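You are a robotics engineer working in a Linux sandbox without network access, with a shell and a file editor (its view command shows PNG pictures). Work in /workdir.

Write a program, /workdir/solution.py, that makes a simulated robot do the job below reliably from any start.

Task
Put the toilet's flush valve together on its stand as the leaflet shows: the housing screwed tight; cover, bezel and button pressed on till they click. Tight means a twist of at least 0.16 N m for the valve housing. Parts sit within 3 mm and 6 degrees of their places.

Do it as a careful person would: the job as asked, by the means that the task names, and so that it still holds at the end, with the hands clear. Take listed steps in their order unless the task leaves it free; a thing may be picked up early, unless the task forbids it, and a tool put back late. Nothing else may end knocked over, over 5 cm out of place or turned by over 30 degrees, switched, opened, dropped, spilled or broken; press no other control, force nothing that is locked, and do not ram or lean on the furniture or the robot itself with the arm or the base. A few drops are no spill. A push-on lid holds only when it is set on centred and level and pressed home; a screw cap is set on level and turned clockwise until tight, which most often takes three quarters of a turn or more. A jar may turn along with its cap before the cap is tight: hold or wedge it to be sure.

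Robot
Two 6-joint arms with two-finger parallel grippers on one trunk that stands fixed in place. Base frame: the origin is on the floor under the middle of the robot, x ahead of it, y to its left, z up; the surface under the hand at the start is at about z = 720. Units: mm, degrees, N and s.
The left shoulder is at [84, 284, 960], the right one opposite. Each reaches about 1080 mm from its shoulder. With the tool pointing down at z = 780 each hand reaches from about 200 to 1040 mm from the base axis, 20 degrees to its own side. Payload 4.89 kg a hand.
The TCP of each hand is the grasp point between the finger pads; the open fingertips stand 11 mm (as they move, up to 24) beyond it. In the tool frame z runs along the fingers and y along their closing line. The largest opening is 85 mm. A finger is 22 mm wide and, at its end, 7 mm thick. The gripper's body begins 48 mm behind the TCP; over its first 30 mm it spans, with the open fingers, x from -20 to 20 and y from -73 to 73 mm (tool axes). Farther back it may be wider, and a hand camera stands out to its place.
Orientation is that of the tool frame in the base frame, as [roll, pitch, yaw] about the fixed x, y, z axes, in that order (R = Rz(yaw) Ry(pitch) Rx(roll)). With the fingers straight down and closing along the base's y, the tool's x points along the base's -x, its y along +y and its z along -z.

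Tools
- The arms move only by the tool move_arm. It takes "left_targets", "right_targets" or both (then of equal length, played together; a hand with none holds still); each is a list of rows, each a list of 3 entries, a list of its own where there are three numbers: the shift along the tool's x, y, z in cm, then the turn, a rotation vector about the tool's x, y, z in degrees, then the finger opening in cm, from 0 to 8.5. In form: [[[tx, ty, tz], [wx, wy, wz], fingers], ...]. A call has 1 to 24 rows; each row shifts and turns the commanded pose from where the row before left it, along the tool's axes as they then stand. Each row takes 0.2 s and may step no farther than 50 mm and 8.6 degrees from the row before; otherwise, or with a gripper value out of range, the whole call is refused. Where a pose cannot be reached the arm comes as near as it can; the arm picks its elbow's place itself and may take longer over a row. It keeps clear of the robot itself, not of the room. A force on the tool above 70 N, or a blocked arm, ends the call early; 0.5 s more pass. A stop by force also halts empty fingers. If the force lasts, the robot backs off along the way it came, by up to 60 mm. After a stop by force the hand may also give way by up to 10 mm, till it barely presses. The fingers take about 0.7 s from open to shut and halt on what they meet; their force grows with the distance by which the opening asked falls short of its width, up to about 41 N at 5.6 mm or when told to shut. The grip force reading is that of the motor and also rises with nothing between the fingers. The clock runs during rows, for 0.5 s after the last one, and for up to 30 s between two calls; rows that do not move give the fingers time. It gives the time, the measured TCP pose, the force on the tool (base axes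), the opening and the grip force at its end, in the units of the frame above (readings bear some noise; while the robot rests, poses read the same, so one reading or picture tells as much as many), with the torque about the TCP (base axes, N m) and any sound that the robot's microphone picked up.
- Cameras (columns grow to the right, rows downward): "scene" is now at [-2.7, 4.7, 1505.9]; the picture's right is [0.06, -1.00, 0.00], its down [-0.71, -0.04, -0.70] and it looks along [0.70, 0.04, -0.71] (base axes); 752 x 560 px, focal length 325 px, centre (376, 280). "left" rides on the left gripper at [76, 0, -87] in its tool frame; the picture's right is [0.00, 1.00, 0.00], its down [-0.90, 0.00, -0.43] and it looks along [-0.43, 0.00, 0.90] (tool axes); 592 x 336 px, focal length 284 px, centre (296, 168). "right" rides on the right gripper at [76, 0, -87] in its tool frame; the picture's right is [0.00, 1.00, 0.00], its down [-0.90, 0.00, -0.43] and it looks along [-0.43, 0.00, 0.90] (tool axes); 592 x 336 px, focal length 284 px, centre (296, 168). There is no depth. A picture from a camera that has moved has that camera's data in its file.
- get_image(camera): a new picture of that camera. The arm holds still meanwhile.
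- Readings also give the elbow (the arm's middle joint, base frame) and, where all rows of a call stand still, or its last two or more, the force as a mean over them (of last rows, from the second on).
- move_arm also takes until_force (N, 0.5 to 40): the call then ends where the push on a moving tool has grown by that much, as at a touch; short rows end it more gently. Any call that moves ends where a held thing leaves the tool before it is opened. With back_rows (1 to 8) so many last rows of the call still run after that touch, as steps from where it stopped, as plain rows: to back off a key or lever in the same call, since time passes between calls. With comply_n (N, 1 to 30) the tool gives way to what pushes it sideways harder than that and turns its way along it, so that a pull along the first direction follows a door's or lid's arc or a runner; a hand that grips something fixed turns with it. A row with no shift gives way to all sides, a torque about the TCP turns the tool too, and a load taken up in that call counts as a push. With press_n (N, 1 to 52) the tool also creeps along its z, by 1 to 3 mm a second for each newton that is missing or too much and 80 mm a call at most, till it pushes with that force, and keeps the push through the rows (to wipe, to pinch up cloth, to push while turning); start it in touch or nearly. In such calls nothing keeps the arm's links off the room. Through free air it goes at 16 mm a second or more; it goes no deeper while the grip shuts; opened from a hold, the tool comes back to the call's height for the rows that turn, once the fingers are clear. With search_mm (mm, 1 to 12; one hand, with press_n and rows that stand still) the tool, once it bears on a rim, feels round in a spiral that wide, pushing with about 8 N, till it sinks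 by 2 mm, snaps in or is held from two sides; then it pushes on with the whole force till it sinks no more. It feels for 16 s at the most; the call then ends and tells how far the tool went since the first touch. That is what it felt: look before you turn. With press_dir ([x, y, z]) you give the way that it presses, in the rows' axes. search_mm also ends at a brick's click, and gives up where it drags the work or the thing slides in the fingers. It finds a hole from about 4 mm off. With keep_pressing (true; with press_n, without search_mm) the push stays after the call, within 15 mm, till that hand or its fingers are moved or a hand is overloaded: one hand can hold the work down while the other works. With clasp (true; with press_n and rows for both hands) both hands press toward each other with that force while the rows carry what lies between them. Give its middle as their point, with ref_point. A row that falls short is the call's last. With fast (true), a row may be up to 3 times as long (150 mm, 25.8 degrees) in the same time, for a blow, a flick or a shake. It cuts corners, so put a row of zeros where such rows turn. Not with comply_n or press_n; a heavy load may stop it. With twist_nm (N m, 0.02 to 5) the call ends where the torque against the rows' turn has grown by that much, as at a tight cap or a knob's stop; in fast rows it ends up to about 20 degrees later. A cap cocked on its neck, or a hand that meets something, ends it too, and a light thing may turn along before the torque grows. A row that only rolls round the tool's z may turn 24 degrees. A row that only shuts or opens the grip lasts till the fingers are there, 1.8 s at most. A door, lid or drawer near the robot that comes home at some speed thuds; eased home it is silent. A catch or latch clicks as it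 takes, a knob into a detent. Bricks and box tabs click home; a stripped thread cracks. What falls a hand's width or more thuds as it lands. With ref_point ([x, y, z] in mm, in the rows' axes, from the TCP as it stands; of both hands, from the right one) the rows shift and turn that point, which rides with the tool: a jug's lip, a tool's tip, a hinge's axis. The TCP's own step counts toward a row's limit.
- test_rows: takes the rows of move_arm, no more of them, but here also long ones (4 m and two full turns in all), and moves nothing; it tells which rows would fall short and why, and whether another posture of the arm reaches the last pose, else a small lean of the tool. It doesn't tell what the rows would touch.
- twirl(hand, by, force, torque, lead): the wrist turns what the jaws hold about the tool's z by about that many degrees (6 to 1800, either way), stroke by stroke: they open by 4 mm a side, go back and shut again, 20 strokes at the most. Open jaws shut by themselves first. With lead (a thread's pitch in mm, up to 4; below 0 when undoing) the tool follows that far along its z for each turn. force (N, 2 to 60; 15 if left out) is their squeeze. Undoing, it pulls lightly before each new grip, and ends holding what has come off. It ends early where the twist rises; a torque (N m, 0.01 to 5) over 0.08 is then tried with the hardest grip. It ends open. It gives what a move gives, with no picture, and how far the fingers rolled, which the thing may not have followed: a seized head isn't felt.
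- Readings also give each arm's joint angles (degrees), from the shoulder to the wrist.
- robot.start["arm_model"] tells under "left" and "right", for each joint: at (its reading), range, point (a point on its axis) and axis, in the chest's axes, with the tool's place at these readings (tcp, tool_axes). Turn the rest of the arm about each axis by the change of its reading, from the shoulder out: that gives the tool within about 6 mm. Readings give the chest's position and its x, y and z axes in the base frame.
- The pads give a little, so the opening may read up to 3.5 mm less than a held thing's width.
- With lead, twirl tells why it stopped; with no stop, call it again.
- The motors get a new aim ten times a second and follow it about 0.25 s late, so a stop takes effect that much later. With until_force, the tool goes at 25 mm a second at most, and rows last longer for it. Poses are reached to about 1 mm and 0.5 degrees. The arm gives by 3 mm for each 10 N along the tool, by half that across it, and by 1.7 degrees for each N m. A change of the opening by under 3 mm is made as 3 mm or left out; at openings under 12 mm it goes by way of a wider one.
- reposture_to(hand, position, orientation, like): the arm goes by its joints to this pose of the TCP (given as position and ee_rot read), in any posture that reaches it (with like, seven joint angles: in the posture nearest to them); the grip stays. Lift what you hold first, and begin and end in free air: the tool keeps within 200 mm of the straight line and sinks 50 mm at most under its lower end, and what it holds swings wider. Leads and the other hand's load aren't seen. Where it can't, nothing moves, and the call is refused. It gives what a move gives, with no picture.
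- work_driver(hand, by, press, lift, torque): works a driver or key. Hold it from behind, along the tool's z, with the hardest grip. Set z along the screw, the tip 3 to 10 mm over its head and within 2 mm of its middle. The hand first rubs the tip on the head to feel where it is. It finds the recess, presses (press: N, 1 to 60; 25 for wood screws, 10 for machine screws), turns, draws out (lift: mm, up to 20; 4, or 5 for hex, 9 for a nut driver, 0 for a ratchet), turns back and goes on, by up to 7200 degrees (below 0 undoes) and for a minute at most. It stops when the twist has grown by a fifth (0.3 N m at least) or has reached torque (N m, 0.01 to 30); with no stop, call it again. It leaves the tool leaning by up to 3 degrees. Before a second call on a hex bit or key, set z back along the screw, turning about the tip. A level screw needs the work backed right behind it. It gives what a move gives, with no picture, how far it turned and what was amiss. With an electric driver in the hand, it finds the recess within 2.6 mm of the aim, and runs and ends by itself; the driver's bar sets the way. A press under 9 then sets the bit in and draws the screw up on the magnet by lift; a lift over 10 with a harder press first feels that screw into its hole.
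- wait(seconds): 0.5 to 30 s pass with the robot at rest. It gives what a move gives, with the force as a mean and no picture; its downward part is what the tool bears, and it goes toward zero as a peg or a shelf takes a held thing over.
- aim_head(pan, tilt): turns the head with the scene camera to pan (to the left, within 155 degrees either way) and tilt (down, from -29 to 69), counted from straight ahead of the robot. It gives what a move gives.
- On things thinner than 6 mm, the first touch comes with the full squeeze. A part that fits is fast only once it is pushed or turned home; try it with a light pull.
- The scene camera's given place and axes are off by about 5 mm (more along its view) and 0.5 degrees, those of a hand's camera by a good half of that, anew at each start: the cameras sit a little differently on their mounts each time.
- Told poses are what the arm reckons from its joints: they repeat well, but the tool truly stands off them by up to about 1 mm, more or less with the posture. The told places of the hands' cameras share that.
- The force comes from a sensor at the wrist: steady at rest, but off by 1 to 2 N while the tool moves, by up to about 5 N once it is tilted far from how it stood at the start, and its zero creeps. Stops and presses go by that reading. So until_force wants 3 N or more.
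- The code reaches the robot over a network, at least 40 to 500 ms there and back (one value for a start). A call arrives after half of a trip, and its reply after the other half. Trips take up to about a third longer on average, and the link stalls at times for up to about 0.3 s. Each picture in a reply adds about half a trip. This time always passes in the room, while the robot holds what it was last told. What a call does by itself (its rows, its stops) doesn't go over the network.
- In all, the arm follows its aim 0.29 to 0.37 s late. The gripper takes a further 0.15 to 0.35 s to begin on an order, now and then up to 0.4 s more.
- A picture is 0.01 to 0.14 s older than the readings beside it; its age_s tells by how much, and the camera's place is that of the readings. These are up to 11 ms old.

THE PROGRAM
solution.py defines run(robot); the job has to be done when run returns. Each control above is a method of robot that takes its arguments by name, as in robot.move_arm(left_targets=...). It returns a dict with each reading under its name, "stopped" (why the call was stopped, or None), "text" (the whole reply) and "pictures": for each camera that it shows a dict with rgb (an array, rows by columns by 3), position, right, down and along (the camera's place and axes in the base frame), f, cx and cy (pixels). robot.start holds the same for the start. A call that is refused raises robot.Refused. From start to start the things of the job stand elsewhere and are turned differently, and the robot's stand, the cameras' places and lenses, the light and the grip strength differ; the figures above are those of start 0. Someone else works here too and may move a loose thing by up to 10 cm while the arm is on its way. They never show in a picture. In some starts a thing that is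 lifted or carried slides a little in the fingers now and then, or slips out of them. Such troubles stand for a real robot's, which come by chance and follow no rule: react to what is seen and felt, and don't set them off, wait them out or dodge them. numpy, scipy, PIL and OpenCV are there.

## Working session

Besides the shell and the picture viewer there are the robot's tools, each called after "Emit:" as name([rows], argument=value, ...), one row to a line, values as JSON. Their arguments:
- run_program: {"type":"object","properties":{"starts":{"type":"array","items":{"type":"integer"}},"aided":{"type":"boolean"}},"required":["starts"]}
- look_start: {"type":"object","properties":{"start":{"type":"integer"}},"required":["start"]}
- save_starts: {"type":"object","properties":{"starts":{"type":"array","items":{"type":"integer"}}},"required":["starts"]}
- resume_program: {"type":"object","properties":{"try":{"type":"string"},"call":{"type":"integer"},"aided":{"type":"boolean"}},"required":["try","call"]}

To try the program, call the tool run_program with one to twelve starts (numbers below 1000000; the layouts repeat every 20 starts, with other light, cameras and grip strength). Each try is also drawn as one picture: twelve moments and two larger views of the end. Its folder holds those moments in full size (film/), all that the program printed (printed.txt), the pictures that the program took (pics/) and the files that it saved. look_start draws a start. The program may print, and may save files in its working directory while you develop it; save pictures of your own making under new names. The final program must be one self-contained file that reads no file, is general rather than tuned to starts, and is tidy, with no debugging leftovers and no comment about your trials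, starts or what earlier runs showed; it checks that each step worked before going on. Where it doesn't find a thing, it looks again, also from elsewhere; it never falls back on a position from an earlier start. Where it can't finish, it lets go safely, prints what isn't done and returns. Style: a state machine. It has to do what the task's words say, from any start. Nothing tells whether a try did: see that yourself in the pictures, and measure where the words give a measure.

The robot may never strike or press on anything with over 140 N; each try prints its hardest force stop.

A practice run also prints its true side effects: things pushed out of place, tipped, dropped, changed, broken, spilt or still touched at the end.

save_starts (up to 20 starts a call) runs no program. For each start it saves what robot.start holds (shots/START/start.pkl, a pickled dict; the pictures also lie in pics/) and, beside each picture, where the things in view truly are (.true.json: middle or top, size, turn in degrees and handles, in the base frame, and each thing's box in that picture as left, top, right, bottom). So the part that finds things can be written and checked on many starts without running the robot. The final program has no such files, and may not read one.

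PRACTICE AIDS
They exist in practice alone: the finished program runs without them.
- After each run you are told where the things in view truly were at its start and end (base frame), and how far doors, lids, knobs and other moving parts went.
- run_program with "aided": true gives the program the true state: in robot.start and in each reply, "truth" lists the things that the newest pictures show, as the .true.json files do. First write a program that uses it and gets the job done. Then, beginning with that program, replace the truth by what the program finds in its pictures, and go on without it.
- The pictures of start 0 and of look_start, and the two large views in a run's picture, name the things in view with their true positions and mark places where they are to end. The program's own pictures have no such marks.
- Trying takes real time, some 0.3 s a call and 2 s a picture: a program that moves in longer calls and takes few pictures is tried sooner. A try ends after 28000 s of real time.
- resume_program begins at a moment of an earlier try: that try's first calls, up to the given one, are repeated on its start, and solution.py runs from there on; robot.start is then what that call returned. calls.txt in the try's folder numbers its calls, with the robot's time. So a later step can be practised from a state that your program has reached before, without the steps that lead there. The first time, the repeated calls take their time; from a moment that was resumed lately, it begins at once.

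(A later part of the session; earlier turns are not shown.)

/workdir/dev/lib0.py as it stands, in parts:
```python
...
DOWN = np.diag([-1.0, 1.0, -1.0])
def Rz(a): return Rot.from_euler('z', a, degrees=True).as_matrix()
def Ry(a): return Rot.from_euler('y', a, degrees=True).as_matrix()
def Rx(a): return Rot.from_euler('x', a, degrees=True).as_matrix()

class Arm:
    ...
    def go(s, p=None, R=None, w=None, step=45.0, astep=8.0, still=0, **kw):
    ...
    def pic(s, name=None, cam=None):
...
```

```bash
cd /workdir; ls runs/003_start6 runs/003_start6/pics | head -80; cat > dev/mont.py <<'EOF'
import sys,pickle,numpy as np,cv2
def load(f):
    if f.endswith('.pkl'): return pickle.load(open(f,'rb'))['rgb'][:,:,::-1]
    return cv2.imread(f)
def mont(files,out,cols=3,scale=1.0,rot=False,crop=None):
    ims=[]
    for f in files:
        im=load(f)
        if crop: im=im[crop[1]:crop[3],crop[0]:crop[2]]
        if rot: im=im[::-1,::-1]
        im=cv2.resize(np.ascontiguousarray(im),None,fx=scale,fy=scale,interpolation=cv2.INTER_CUBIC)
        cv2.putText(im,f.split('/')[-1][:-4],(3,12),0,0.45,(0,255,255),1)
        ims.append(im)
    h=max(i.shape[0] for i in ims);w=max(i.shape[1] for i in ims)
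    rows=(len(ims)+cols-1)//cols
    W=np.zeros((rows*h,cols*w,3),np.uint8)
    for k,i in enumerate(ims): W[(k//cols)*h:(k//cols)*h+i.shape[0],(k%cols)*w:(k%cols)*w+i.shape[1]]=i
    cv2.imwrite(out,W)
if __name__=='__main__':
    import argparse
    a=argparse.ArgumentParser();a.add_argument('files',nargs='+');a.add_argument('-o',default='/workdir/pics/m.jpg');a.add_argument('-c',type=int,default=3);a.add_argument('-s',type=float,default=1);a.add_argument('-r',action='store_true');a.add_argument('--crop',type=int,nargs=4)
    a=a.parse_args();mont(a.files,a.o,a.c,a.s,a.r,a.crop)
EOF
cd runs/003_start6; python3 /workdir/dev/mont.py leaf_0_70.pkl leaf_0_-130.pkl leaf_1_70.pkl leaf_1_-130.pkl leaf_2_70.pkl leaf_2_-130.pkl -c 2 -s 1.6 -r -o /workdir/pics/leaf.jpg
```

```text
runs/003_start6:
calls.txt
film
film.png
leaf_0_-130.pkl
leaf_0_-30.pkl
leaf_0_70.pkl
leaf_1_-130.pkl
leaf_1_-30.pkl
leaf_1_70.pkl
leaf_2_-130.pkl
leaf_2_-30.pkl
leaf_2_70.pkl
leaf_all.pkl
p_bezel.pkl
p_button.pkl
p_cover.pkl
p_float.pkl
p_housing.pkl
p_piston.pkl
p_ring.pkl
p_seal.pkl
p_seat.pkl
p_stand.pkl
pics
printed.txt
solution.py

runs/003_start6/pics:
000_left.json
000_left.png
000_right.json
000_right.png
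000_scene.json
000_scene.png
004_right.json
004_right.png
006_right.json
006_right.png
008_right.json
008_right.png
011_right.json
011_right.png
013_right.json
013_right.png
015_right.json
015_right.png
018_right.json
018_right.png
020_right.json
020_right.png
022_right.json
022_right.png
025_right.json
025_right.png
031_right.json
031_right.png
035_right.json
035_right.png
040_right.json
040_right.png
045_right.json
045_right.png
050_right.json
050_right.png
055_right.json
055_right.png
060_right.json
060_right.png
064_right.json
064_right.png
069_right.json
069_right.png
074_right.json
074_right.png
```

View /workdir/pics/leaf.jpg

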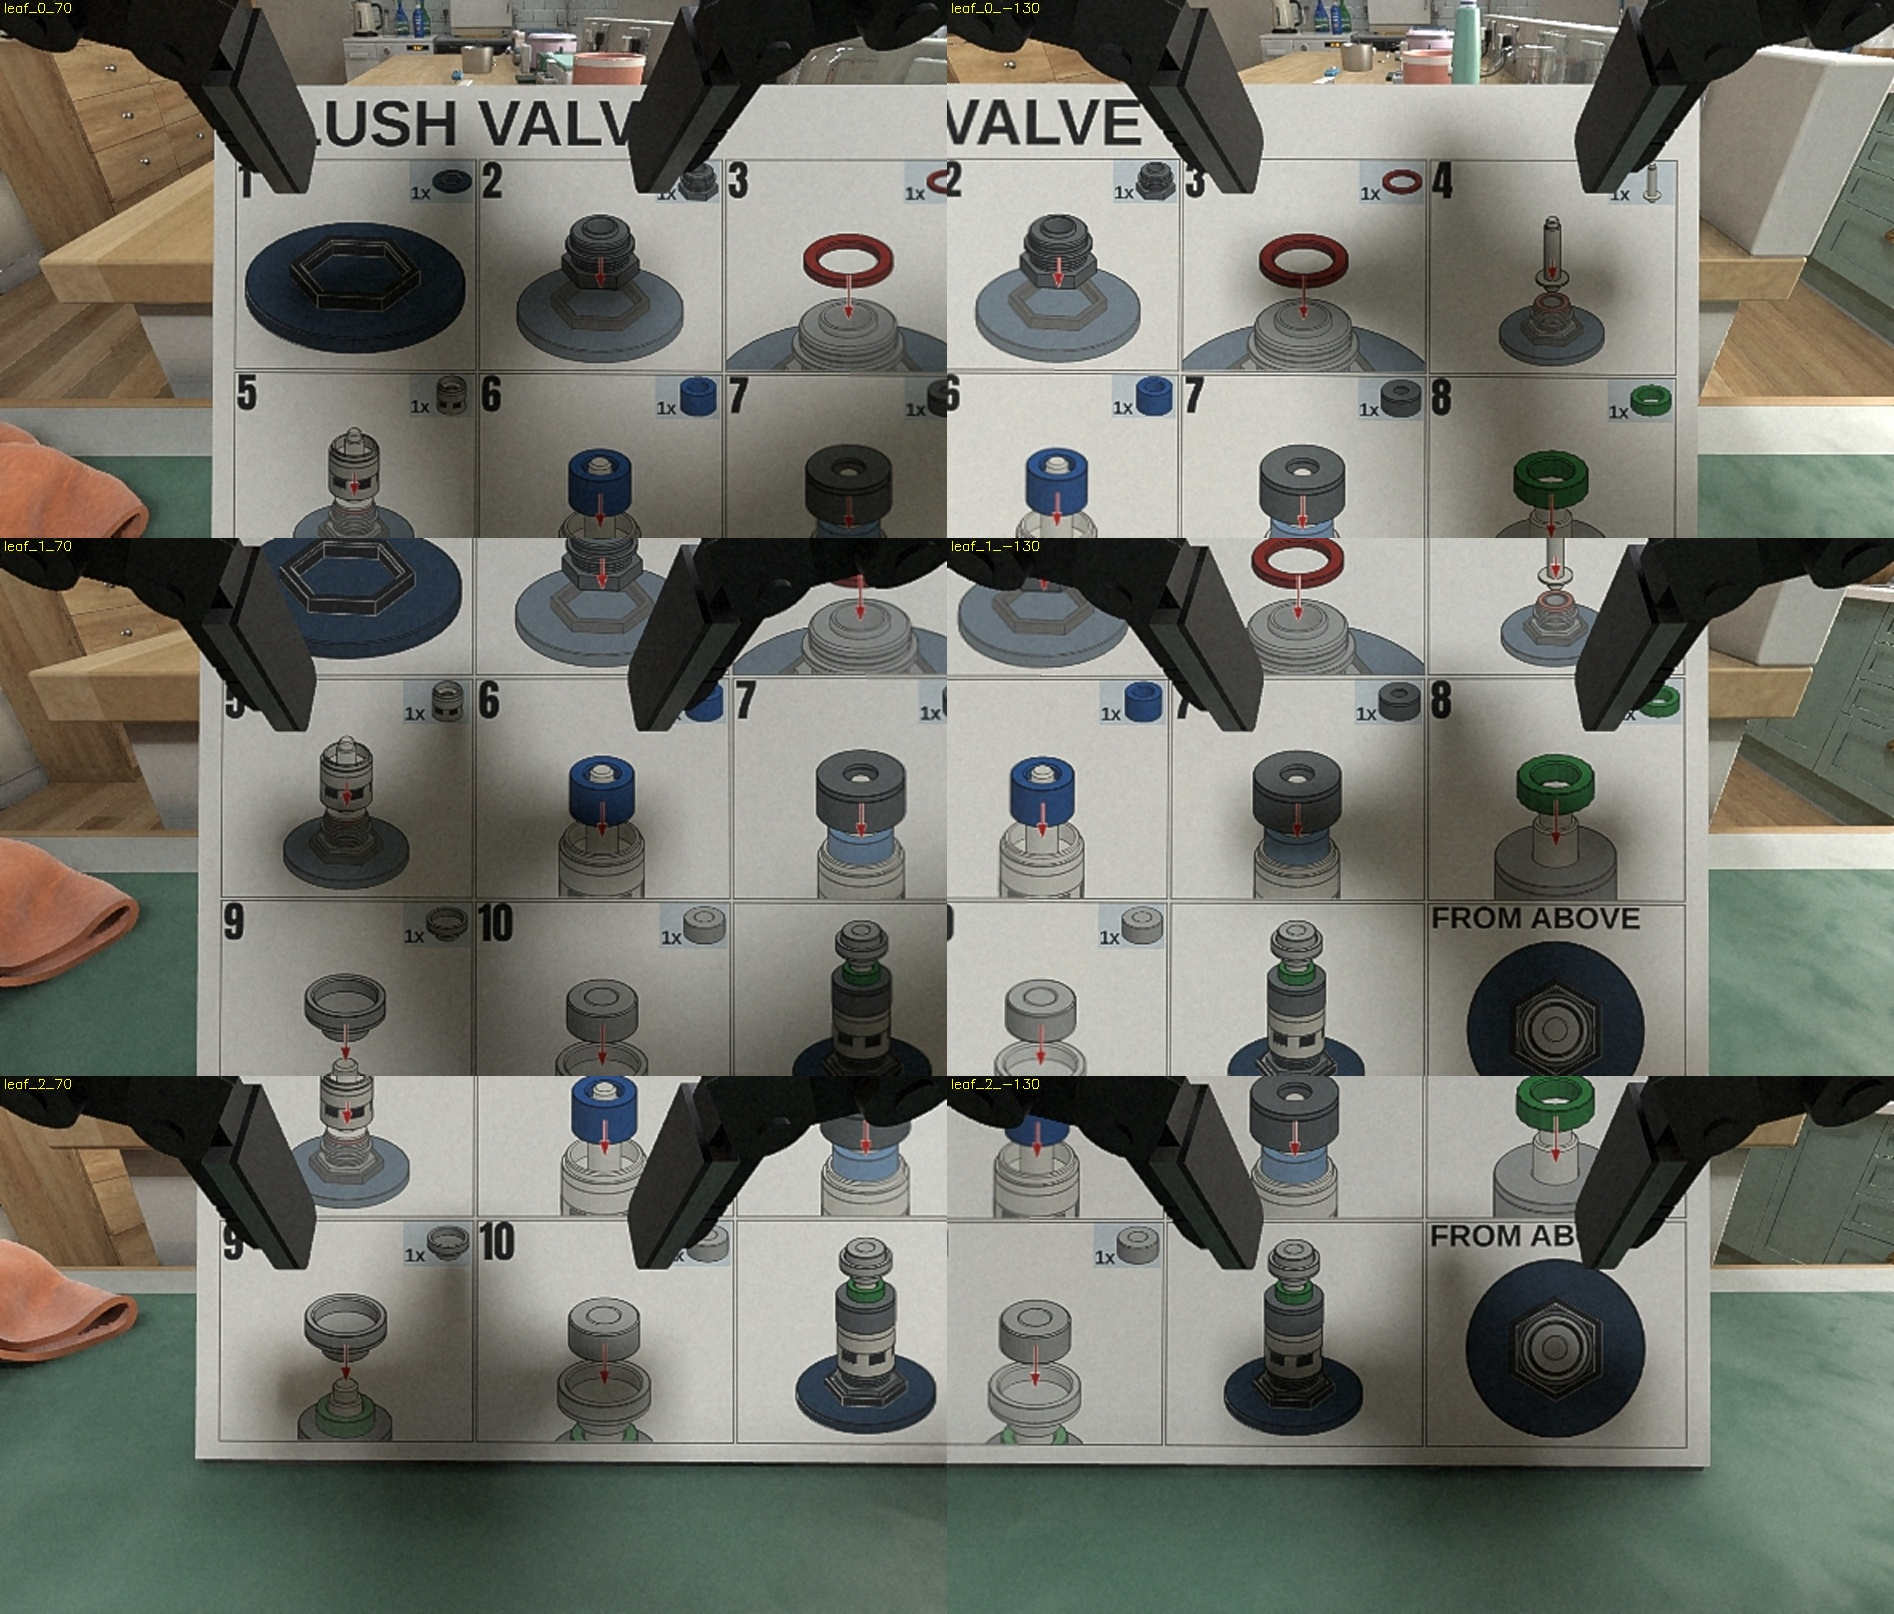

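```bash
cd /workdir/runs/003_start6; python3 /workdir/dev/mont.py p_stand.pkl p_seat.pkl p_seal.pkl p_piston.pkl p_housing.pkl p_float.pkl p_cover.pkl p_ring.pkl p_bezel.pkl p_button.pkl -c 4 -s 1.8 -r --crop 166 40 426 336 -o /workdir/pics/parts.jpg; cat calls.txt | head -20
```

```text
1 2.3 s move_arm
2 5.5 s move_arm
3 5.7 s get_image
4 7.4 s move_arm
5 7.6 s get_image
6 9.2 s move_arm
7 9.4 s get_image
8 10.9 s move_arm
9 11.2 s get_image
10 12.7 s move_arm
11 12.9 s get_image
12 14.5 s move_arm
13 14.7 s get_image
14 16.1 s move_arm
15 16.3 s get_image
16 17.9 s move_arm
17 18.1 s get_image
18 19.6 s move_arm
19 19.9 s get_image
20 21.8 s move_arm
```

View /workdir/pics/parts.jpg

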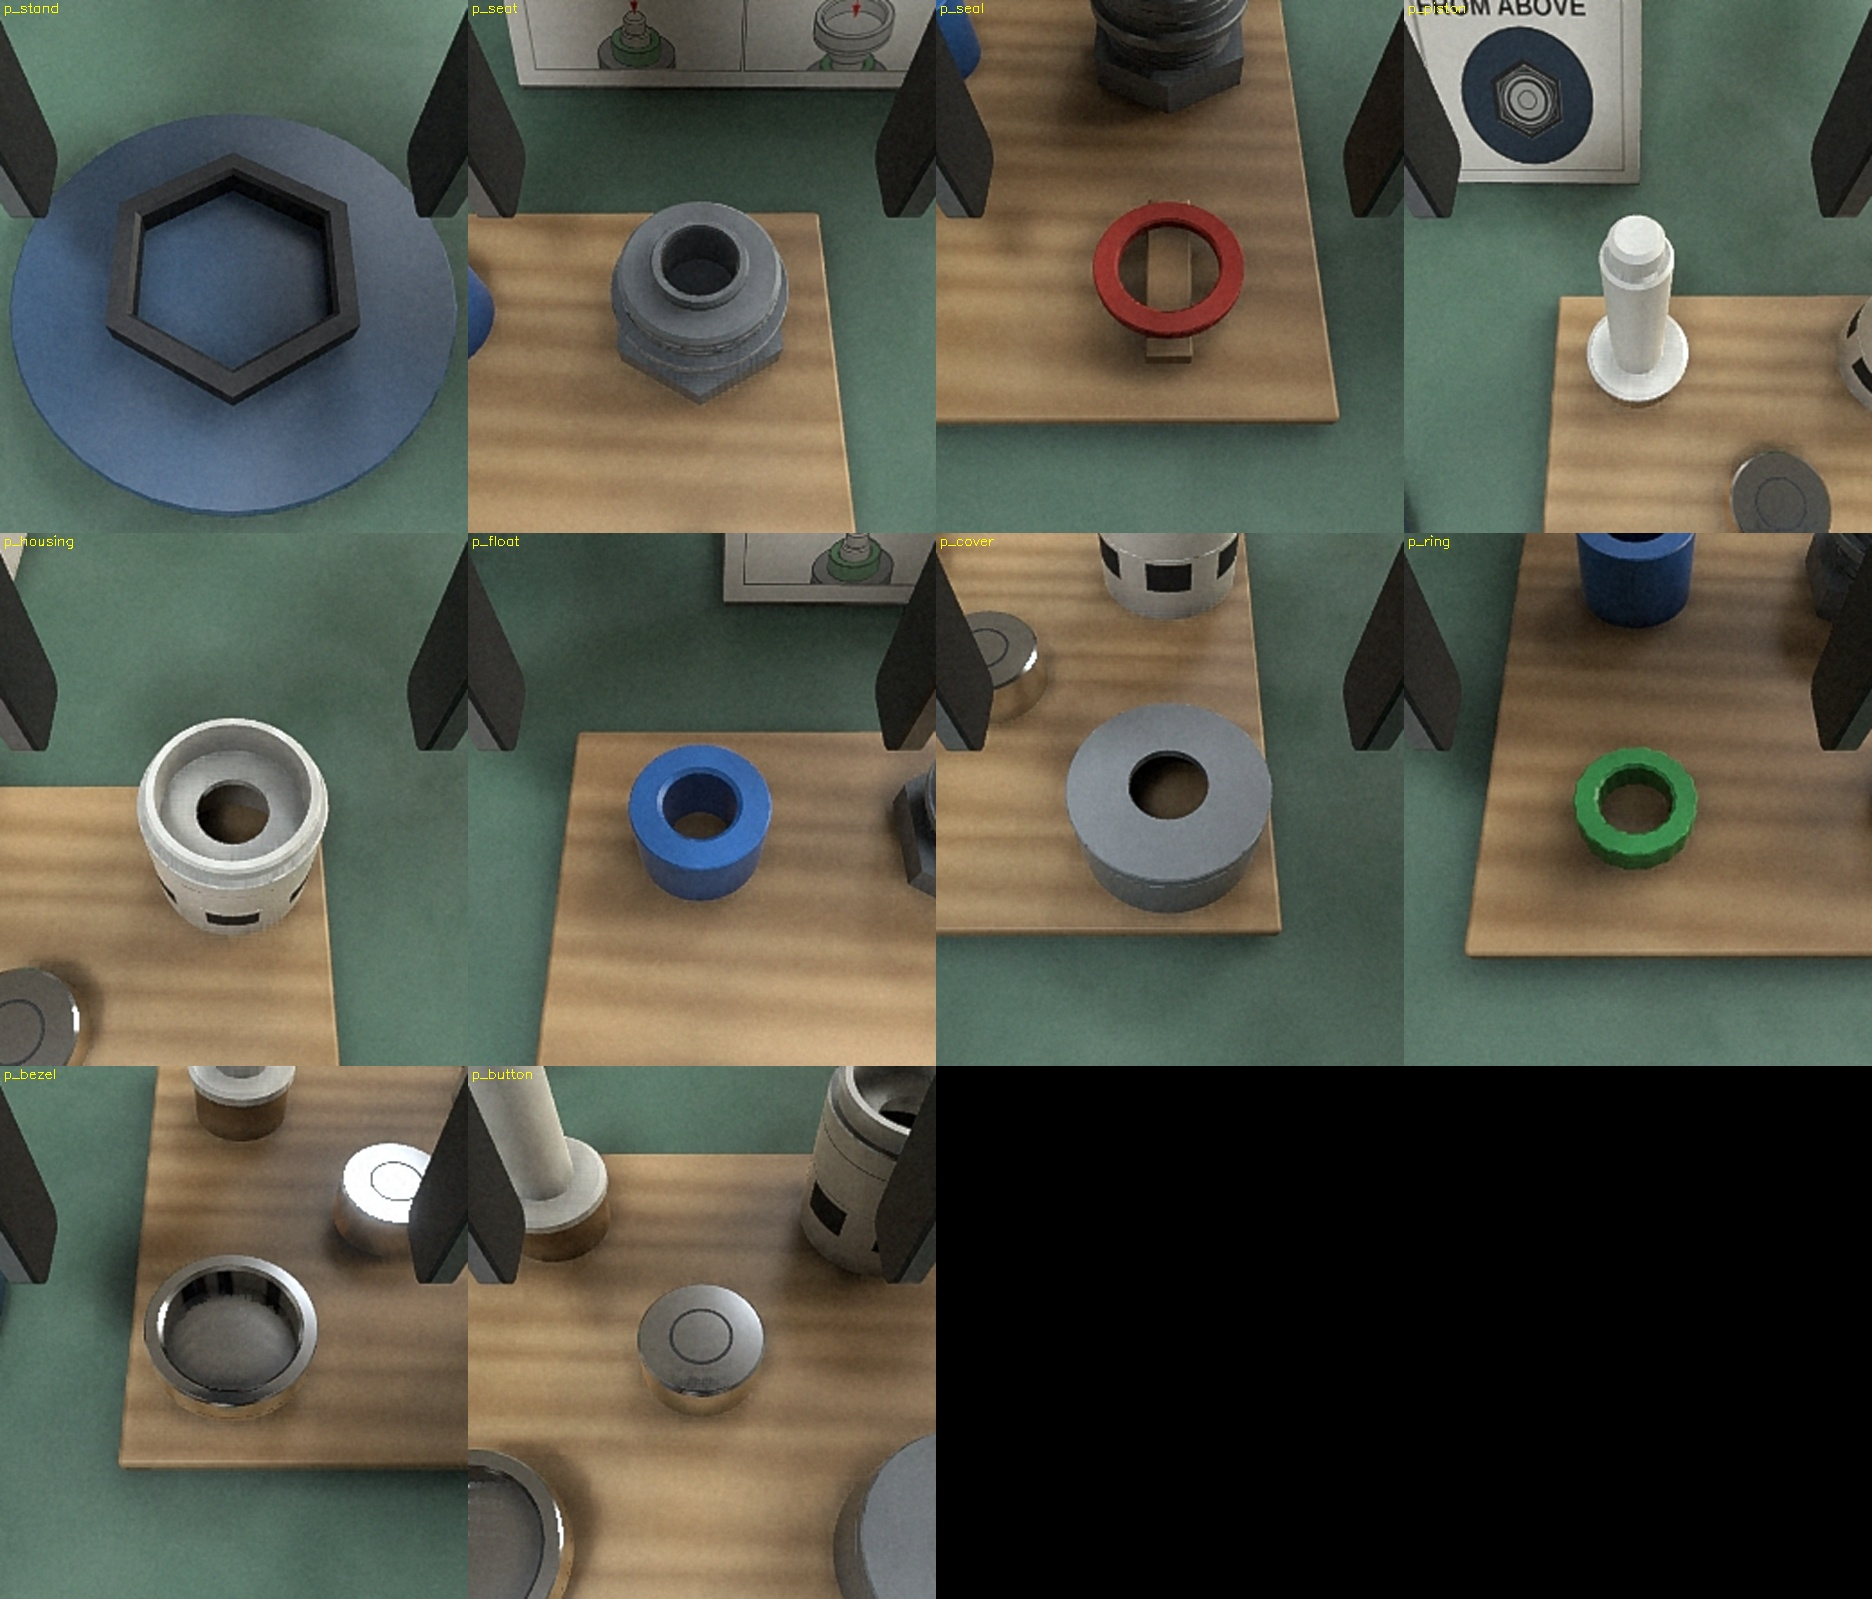

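```bash
cd /workdir; cat > dev/e2.py <<'EOF'
def brief(r, side):
    return ' '.join('%s=%s' % (k, r[side + '_' + k]) for k in ('position', 'ee_rot', 'ft_force', 'ft_torque', 'width', 'grip_force')) + ' stop=%s' % r['stopped']
def run(robot):
    A = Arm(robot, 'right'); L = Arm(robot, 'left')
    sx, sy = 635, -80
    RL = Rz(-90) @ Ry(-64.5) @ DOWN
    L.go([600, 350, 1050]); r = L.go([600, 330, 1030], RL); print(brief(r, 'left'))
    parts = dict(seat=(90,170,766,50), seal=(-15,170,751,44), piston=(102,-160,825,15), housing=(104,-284,770,50), float=(90,270,754,38), cover=(-24,-284,754,52), ring=(-15,270,750,30), bezel=(-24,-156,753,44), button=(40,-216,752,32))
    for n, (dx, dy, z, w) in parts.items():
        A.go([A.p[0], A.p[1], 900], DOWN)
        A.go([sx+dx, sy+dy, 900], w=min(85, w + 28))
        r = A.go([sx+dx, sy+dy, z], step=20, still=2); print(n, 'down', brief(r, 'right'))
        r = A.go(w=w, still=4); print(n, 'grip', brief(r, 'right'))
        r = A.go([sx+dx, sy+dy, 900], step=25, still=2); print(n, 'up', brief(r, 'right'))
        A.pic('h_' + n)
        A.go([600, -100, 1010], Rz(90) @ DOWN)
        L.go([600, 60, 1030 - (30 if n == 'piston' else 0)])
        r = A.go([600, -10, 1010], still=2); print(n, 'show', brief(r, 'right'))
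        P = L.pic('s_' + n); print(brief(L.last, 'left'))
        A.go([600, -50 if n == 'piston' else -20, 1000], Rx(60) @ Rz(90) @ DOWN, still=2)
        L.pic('u_' + n)
        A.go([600, -100, 1010], Rz(90) @ DOWN)
        L.go([600, 400, 1060])
        A.go([sx+dx, sy+dy, 900], DOWN)
        A.go([sx+dx, sy+dy, z + 10], step=25)
        r = A.go([sx+dx, sy+dy, z + 0.5], step=5, until_force=6); print(n, 'back', brief(r, 'right'))
        A.go(w=min(85, w + 28), still=3)
    A.go([A.p[0], A.p[1], 950])
EOF
cat dev/lib0.py dev/e2.py > solution.py
```

```text
(no output)
```

Emit:
run_program(starts=[6], aided=true)

```text
start 6: the program ran to its end; ended at 340 s after 165 calls; force stops 0; side effects: none; picture: runs/004_start6/film.png
truly, at the start (base frame, mm): valve stand middle [635.0, -80.0, 732.0], turned -90.0 degrees; valve seat middle [725.0, 90.0, 752.0], turned -90.0 degrees; rubber seal middle [620.0, 90.0, 739.0], turned -90.0 degrees; valve piston middle [737.0, -240.0, 787.0], turned -90.0 degrees; valve float middle [725.0, 190.0, 744.0], turned -90.0 degrees; spacer ring middle [620.0, 190.0, 735.0], turned -90.0 degrees; valve housing middle [739.0, -364.0, 758.0], turned -90.0 degrees; valve cover middle [611.0, -364.0, 744.0], turned -90.0 degrees; button bezel middle [611.0, -236.0, 742.0], turned -90.0 degrees; flush button middle [675.0, -296.0, 738.0], turned -90.0 degrees; seal board middle [675.0, 140.0, 728.0], turned -90.0 degrees; housing board middle [675.0, -300.0, 734.0], turned -90.0 degrees; flush valve leaflet middle [947.0, -32.0, 853.0], turned -91.0 degrees
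truly, at the end (base frame, mm): valve stand middle [635.0, -80.0, 732.0], turned -90.0 degrees; valve seat middle [726.0, 90.0, 752.0], turned -96.0 degrees; rubber seal middle [620.0, 90.0, 739.0], turned -90.0 degrees; valve piston middle [737.0, -240.0, 787.0], turned -90.0 degrees; valve float middle [725.0, 190.0, 744.0], turned -99.0 degrees; spacer ring middle [522.0, -22.0, 726.0], turned -41.0 degrees; valve housing middle [739.0, -363.0, 758.0], turned -90.0 degrees; valve cover middle [611.0, -364.0, 744.0], turned -94.0 degrees; button bezel middle [611.0, -237.0, 742.0], turned -90.0 degrees; flush button middle [675.0, -296.0, 738.0], turned -98.0 degrees; housing board middle [675.0, -300.0, 734.0], turned -90.0 degrees; flush valve leaflet middle [947.0, -32.0, 853.0], turned -91.0 degrees; seal board middle [675.0, 140.0, 728.0], turned -90.0 degrees
0.2, -0.1, -0.6] ft_torque=[0.01, 0.02, 0.0] width=37.9 grip_force=32.3 stop=None
ring show position=[598.0, -9.5, 1008.3] ee_rot=[-179.9, -0.1, -90.2] ft_force=[-0.1, -0.2, -0.3] ft_torque=[0.05, -0.04, 0.0] width=37.9 grip_force=31.9 stop=None
position=[600.1, 60.7, 1029.9] ee_rot=[-180.0, 64.4, 89.8] ft_force=[-0.4, 0.7, 1.2] ft_torque=[0.04, -0.04, 0.11] width=85.2 grip_force=0.1 stop=None
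ring back position=[619.0, 189.7, 752.5] ee_rot=[-179.9, -0.1, -112.8] ft_force=[-0.3, -1.5, 4.0] ft_torque=[0.09, 0.06, 0.02] width=29.2 grip_force=0.4 stop=None
bezel down position=[610.3, -235.9, 752.3] ee_rot=[179.8, 0.2, 180.0] ft_force=[-0.5, -0.3, -0.4] ft_torque=[0.04, -0.07, 0.01] width=72.0 grip_force=0.1 stop=None
bezel grip position=[610.3, -236.0, 752.5] ee_rot=[179.8, 0.2, 180.0] ft_force=[-0.5, -0.4, -0.3] ft_torque=[0.05, -0.09, 0.01] width=51.6 grip_force=32.5 stop=None
bezel up position=[610.0, -236.1, 900.2] ee_rot=[-179.9, 0.0, 179.9] ft_force=[0.0, -0.7, -0.6] ft_torque=[0.11, -0.01, 0.0] width=51.6 grip_force=32.4 stop=None
bezel show position=[598.8, -9.2, 1009.9] ee_rot=[-179.9, -0.1, -90.0] ft_force=[0.0, -0.7, -0.4] ft_torque=[0.11, -0.02, 0.01] width=51.6 grip_force=32.0 stop=None
position=[599.8, 60.2, 1030.2] ee_rot=[180.0, 64.4, 89.8] ft_force=[-0.3, 0.4, 1.4] ft_torque=[0.08, 0.0, 0.09] width=85.2 grip_force=0.1 stop=None
bezel back position=[610.1, -236.3, 753.3] ee_rot=[-179.9, 0.3, -179.9] ft_force=[0.1, -0.5, -0.7] ft_torque=[0.08, 0.02, 0.02] width=51.6 grip_force=32.7 stop=None
button down position=[674.1, -296.1, 751.4] ee_rot=[180.0, 0.0, -179.9] ft_force=[0.0, 0.0, -0.4] ft_torque=[0.01, -0.03, 0.01] width=60.8 grip_force=0.1 stop=None
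button grip position=[674.0, -296.1, 751.7] ee_rot=[180.0, 0.0, -179.9] ft_force=[0.0, 0.1, -0.3] ft_torque=[0.01, -0.03, 0.02] width=40.0 grip_force=32.7 stop=None
button up position=[673.9, -296.2, 899.7] ee_rot=[180.0, 0.0, -179.9] ft_force=[0.4, -0.2, -0.7] ft_torque=[0.04, 0.05, 0.01] width=40.0 grip_force=32.1 stop=None
button show position=[599.1, -9.8, 1010.1] ee_rot=[-179.8, 0.0, -90.2] ft_force=[0.7, -0.8, -0.1] ft_torque=[0.13, 0.07, -0.01] width=39.6 grip_force=24.1 stop=None
position=[600.2, 61.0, 1030.1] ee_rot=[180.0, 64.4, 89.8] ft_force=[0.3, 1.1, 0.8] ft_torque=[-0.02, 0.02, 0.02] width=85.2 grip_force=0.1 stop=None
button back position=[674.2, -295.7, 752.0] ee_rot=[179.9, 0.0, -179.9] ft_force=[0.2, -0.6, -0.4] ft_torque=[0.09, 0.02, 0.02] width=39.6 grip_force=24.6 stop=None
```

```bash
cd /workdir/runs/004_start6; cut -c1-200 printed.txt | grep -v '^position' | head -40; python3 /workdir/dev/mont.py s_{seat,seal,piston,housing,float,cover,ring,bezel,button}.pkl -c 3 -s 2 -o /workdir/pics/parts.jpg --crop 146 20 446 336;  python3 /workdir/dev/mont.py u_{seat,seal,piston,housing,float,cover,ring,bezel,button}.pkl -c 3 -s 2 -o /workdir/pics/parts2.jpg --crop 146 20 446 336
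```

```text
seat down position=[724.5, 90.0, 765.8] ee_rot=[-180.0, 0.0, 180.0] ft_force=[-0.1, -0.5, 0.5] ft_torque=[0.05, -0.02, 0.02] width=78.5 grip_force=0.1 stop=None
seat grip position=[724.4, 89.9, 766.0] ee_rot=[-180.0, 0.0, 180.0] ft_force=[-0.4, -0.5, 0.5] ft_torque=[0.06, -0.02, 0.02] width=57.6 grip_force=32.1 stop=None
seat up position=[724.4, 90.0, 900.0] ee_rot=[-180.0, 0.0, 180.0] ft_force=[0.5, -0.1, -1.7] ft_torque=[0.02, 0.05, -0.01] width=57.6 grip_force=32.3 stop=None
seat show position=[599.4, -9.6, 1010.4] ee_rot=[180.0, 0.1, -90.0] ft_force=[0.0, -0.5, -0.9] ft_torque=[0.07, -0.02, 0.0] width=57.6 grip_force=31.9 stop=None
seat back position=[725.0, 90.1, 766.1] ee_rot=[-180.0, 0.0, 179.8] ft_force=[0.3, 0.0, 0.2] ft_torque=[0.02, 0.08, 0.01] width=57.6 grip_force=30.9 stop=None
seal down position=[619.4, 89.5, 751.0] ee_rot=[-180.0, 0.0, 179.8] ft_force=[-0.4, -0.5, 0.5] ft_torque=[0.07, -0.05, 0.02] width=72.5 grip_force=0.1 stop=None
seal grip position=[619.3, 89.5, 751.0] ee_rot=[-180.0, 0.0, 179.8] ft_force=[-0.4, -0.3, 1.0] ft_torque=[0.04, -0.05, 0.02] width=44.9 grip_force=0.4 stop=None
seal up position=[619.4, 89.9, 899.5] ee_rot=[-180.0, 0.0, 179.8] ft_force=[0.0, -0.1, -0.6] ft_torque=[0.0, -0.02, -0.02] width=44.9 grip_force=0.8 stop=None
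seal show position=[599.1, -9.9, 1009.8] ee_rot=[179.8, 0.0, -90.2] ft_force=[-0.4, 0.5, -0.4] ft_torque=[-0.07, -0.08, 0.0] width=44.9 grip_force=0.8 stop=None
seal back position=[619.0, 89.9, 751.2] ee_rot=[-179.8, 0.0, -179.9] ft_force=[0.1, -1.2, 0.1] ft_torque=[0.15, 0.01, 0.02] width=44.9 grip_force=0.3 stop=None
piston down position=[736.2, -239.4, 824.1] ee_rot=[-179.8, 0.0, -179.9] ft_force=[-0.3, -0.9, 0.5] ft_torque=[0.12, -0.05, 0.0] width=42.8 grip_force=0.1 stop=None
piston grip position=[736.2, -239.3, 824.2] ee_rot=[-179.8, 0.0, -179.9] ft_force=[0.0, -1.0, 0.6] ft_torque=[0.12, -0.01, 0.01] width=22.1 grip_force=24.5 stop=None
piston up position=[736.1, -239.3, 899.2] ee_rot=[-179.8, 0.0, -179.9] ft_force=[0.1, -0.5, -0.7] ft_torque=[0.06, 0.0, -0.01] width=22.1 grip_force=24.3 stop=None
piston show position=[599.6, -9.4, 1009.7] ee_rot=[-180.0, 0.2, -89.8] ft_force=[0.2, -0.4, -0.6] ft_torque=[0.05, 0.01, 0.0] width=22.1 grip_force=24.2 stop=None
piston back position=[736.3, -239.9, 824.5] ee_rot=[179.9, 0.1, -179.9] ft_force=[0.0, 0.0, 0.6] ft_torque=[0.0, -0.01, 0.02] width=22.1 grip_force=24.7 stop=None
housing down position=[738.0, -363.9, 768.5] ee_rot=[179.9, 0.1, -179.9] ft_force=[-0.2, -0.3, 0.2] ft_torque=[0.03, -0.04, 0.01] width=78.8 grip_force=0.0 stop=None
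housing grip position=[738.0, -363.8, 768.6] ee_rot=[179.9, 0.1, -179.9] ft_force=[-0.4, -0.1, 0.1] ft_torque=[0.03, -0.06, 0.0] width=58.0 grip_force=32.2 stop=None
housing up position=[738.0, -363.7, 899.1] ee_rot=[179.9, 0.1, -179.9] ft_force=[-0.3, -0.5, -0.5] ft_torque=[0.06, -0.04, -0.01] width=58.0 grip_force=32.2 stop=None
housing show position=[598.9, -9.5, 1009.4] ee_rot=[-180.0, 0.0, -90.1] ft_force=[-0.1, -1.1, -1.1] ft_torque=[0.15, -0.04, -0.01] width=58.0 grip_force=32.2 stop=None
housing back position=[738.3, -363.3, 769.1] ee_rot=[179.8, 0.1, -179.8] ft_force=[0.4, -0.4, -0.4] ft_torque=[0.06, 0.05, 0.0] width=58.0 grip_force=31.8 stop=None
float down position=[723.7, 190.4, 752.7] ee_rot=[180.0, 0.0, -179.8] ft_force=[0.2, -0.2, 0.6] ft_torque=[0.02, 0.02, 0.01] width=66.0 grip_force=0.2 stop=None
float grip position=[723.7, 190.3, 752.8] ee_rot=[180.0, 0.0, -179.8] ft_force=[0.3, -0.3, 0.6] ft_torque=[0.04, 0.04, 0.01] width=43.9 grip_force=24.0 stop=None
float up position=[723.6, 190.3, 899.1] ee_rot=[180.0, 0.0, -179.8] ft_force=[-0.2, 0.1, -0.4] ft_torque=[-0.02, -0.03, -0.02] width=43.9 grip_force=23.5 stop=None
float show position=[598.7, -9.1, 1009.5] ee_rot=[179.8, 0.1, -90.0] ft_force=[0.1, -0.4, -0.4] ft_torque=[0.04, 0.01, 0.01] width=43.9 grip_force=23.7 stop=None
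float back position=[724.0, 190.2, 753.6] ee_rot=[-179.8, 0.1, -179.9] ft_force=[0.3, -0.4, 0.0] ft_torque=[0.05, 0.04, 0.01] width=43.6 grip_force=22.7 stop=None
cover down position=[609.4, -363.6, 753.3] ee_rot=[-179.8, 0.1, -179.9] ft_force=[0.1, -0.4, 0.2] ft_torque=[0.05, 0.0, 0.01] width=80.4 grip_force=0.0 stop=None
cover grip position=[609.4, -363.6, 753.5] ee_rot=[-179.8, 0.1, -179.9] ft_force=[0.1, 0.0, 0.3] ft_torque=[0.0, 0.0, 0.02] width=60.0 grip_force=31.7 stop=None
cover up position=[609.5, -363.3, 898.9] ee_rot=[-179.8, 0.1, -179.9] ft_force=[-0.4, -0.6, -0.7] ft_torque=[0.08, -0.06, 0.0] width=60.0 grip_force=32.3 stop=None
cover show position=[598.6, -9.4, 1008.9] ee_rot=[-179.9, 0.1, -89.8] ft_force=[-0.6, -0.3, -0.3] ft_torque=[0.03, -0.12, 0.02] width=60.0 grip_force=31.5 stop=None
cover back position=[609.6, -363.6, 752.9] ee_rot=[179.9, 0.1, -179.9] ft_force=[-0.5, -0.3, -0.2] ft_torque=[0.03, -0.08, 0.02] width=59.5 grip_force=30.9 stop=None
ring down position=[618.5, 190.0, 748.5] ee_rot=[179.9, 0.1, -179.9] ft_force=[0.2, -0.3, -0.4] ft_torque=[0.04, 0.02, 0.0] width=58.0 grip_force=0.0 stop=None
ring grip position=[618.8, 189.8, 751.8] ee_rot=[-180.0, 0.1, -179.9] ft_force=[0.2, -2.8, 7.5] ft_torque=[-0.01, 0.07, 0.02] width=37.9 grip_force=32.8 stop=None
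ring up position=[618.7, 189.9, 898.4] ee_rot=[-180.0, 0.1, -179.9] ft_force=[0.2, -0.1, -0.6] ft_torque=[0.01, 0.02, 0.0] width=37.9 grip_force=32.3 stop=None
ring show position=[598.0, -9.5, 1008.3] ee_rot=[-179.9, -0.1, -90.2] ft_force=[-0.1, -0.2, -0.3] ft_torque=[0.05, -0.04, 0.0] width=37.9 grip_force=31.9 stop=None
ring back position=[619.0, 189.7, 752.5] ee_rot=[-179.9, -0.1, -112.8] ft_force=[-0.3, -1.5, 4.0] ft_torque=[0.09, 0.06, 0.02] width=29.2 grip_force=0.4 stop=None
bezel down position=[610.3, -235.9, 752.3] ee_rot=[179.8, 0.2, 180.0] ft_force=[-0.5, -0.3, -0.4] ft_torque=[0.04, -0.07, 0.01] width=72.0 grip_force=0.1 stop=None
bezel grip position=[610.3, -236.0, 752.5] ee_rot=[179.8, 0.2, 180.0] ft_force=[-0.5, -0.4, -0.3] ft_torque=[0.05, -0.09, 0.01] width=51.6 grip_force=32.5 stop=None
bezel up position=[610.0, -236.1, 900.2] ee_rot=[-179.9, 0.0, 179.9] ft_force=[0.0, -0.7, -0.6] ft_torque=[0.11, -0.01, 0.0] width=51.6 grip_force=32.4 stop=None
bezel show position=[598.8, -9.2, 1009.9] ee_rot=[-179.9, -0.1, -90.0] ft_force=[0.0, -0.7, -0.4] ft_torque=[0.11, -0.02, 0.01] width=51.6 grip_force=32.0 stop=None
bezel back position=[610.1, -236.3, 753.3] ee_rot=[-179.9, 0.3, -179.9] ft_force=[0.1, -0.5, -0.7] ft_torque=[0.08, 0.02, 0.02] width=51.6 grip_force=32.7 stop=None
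```

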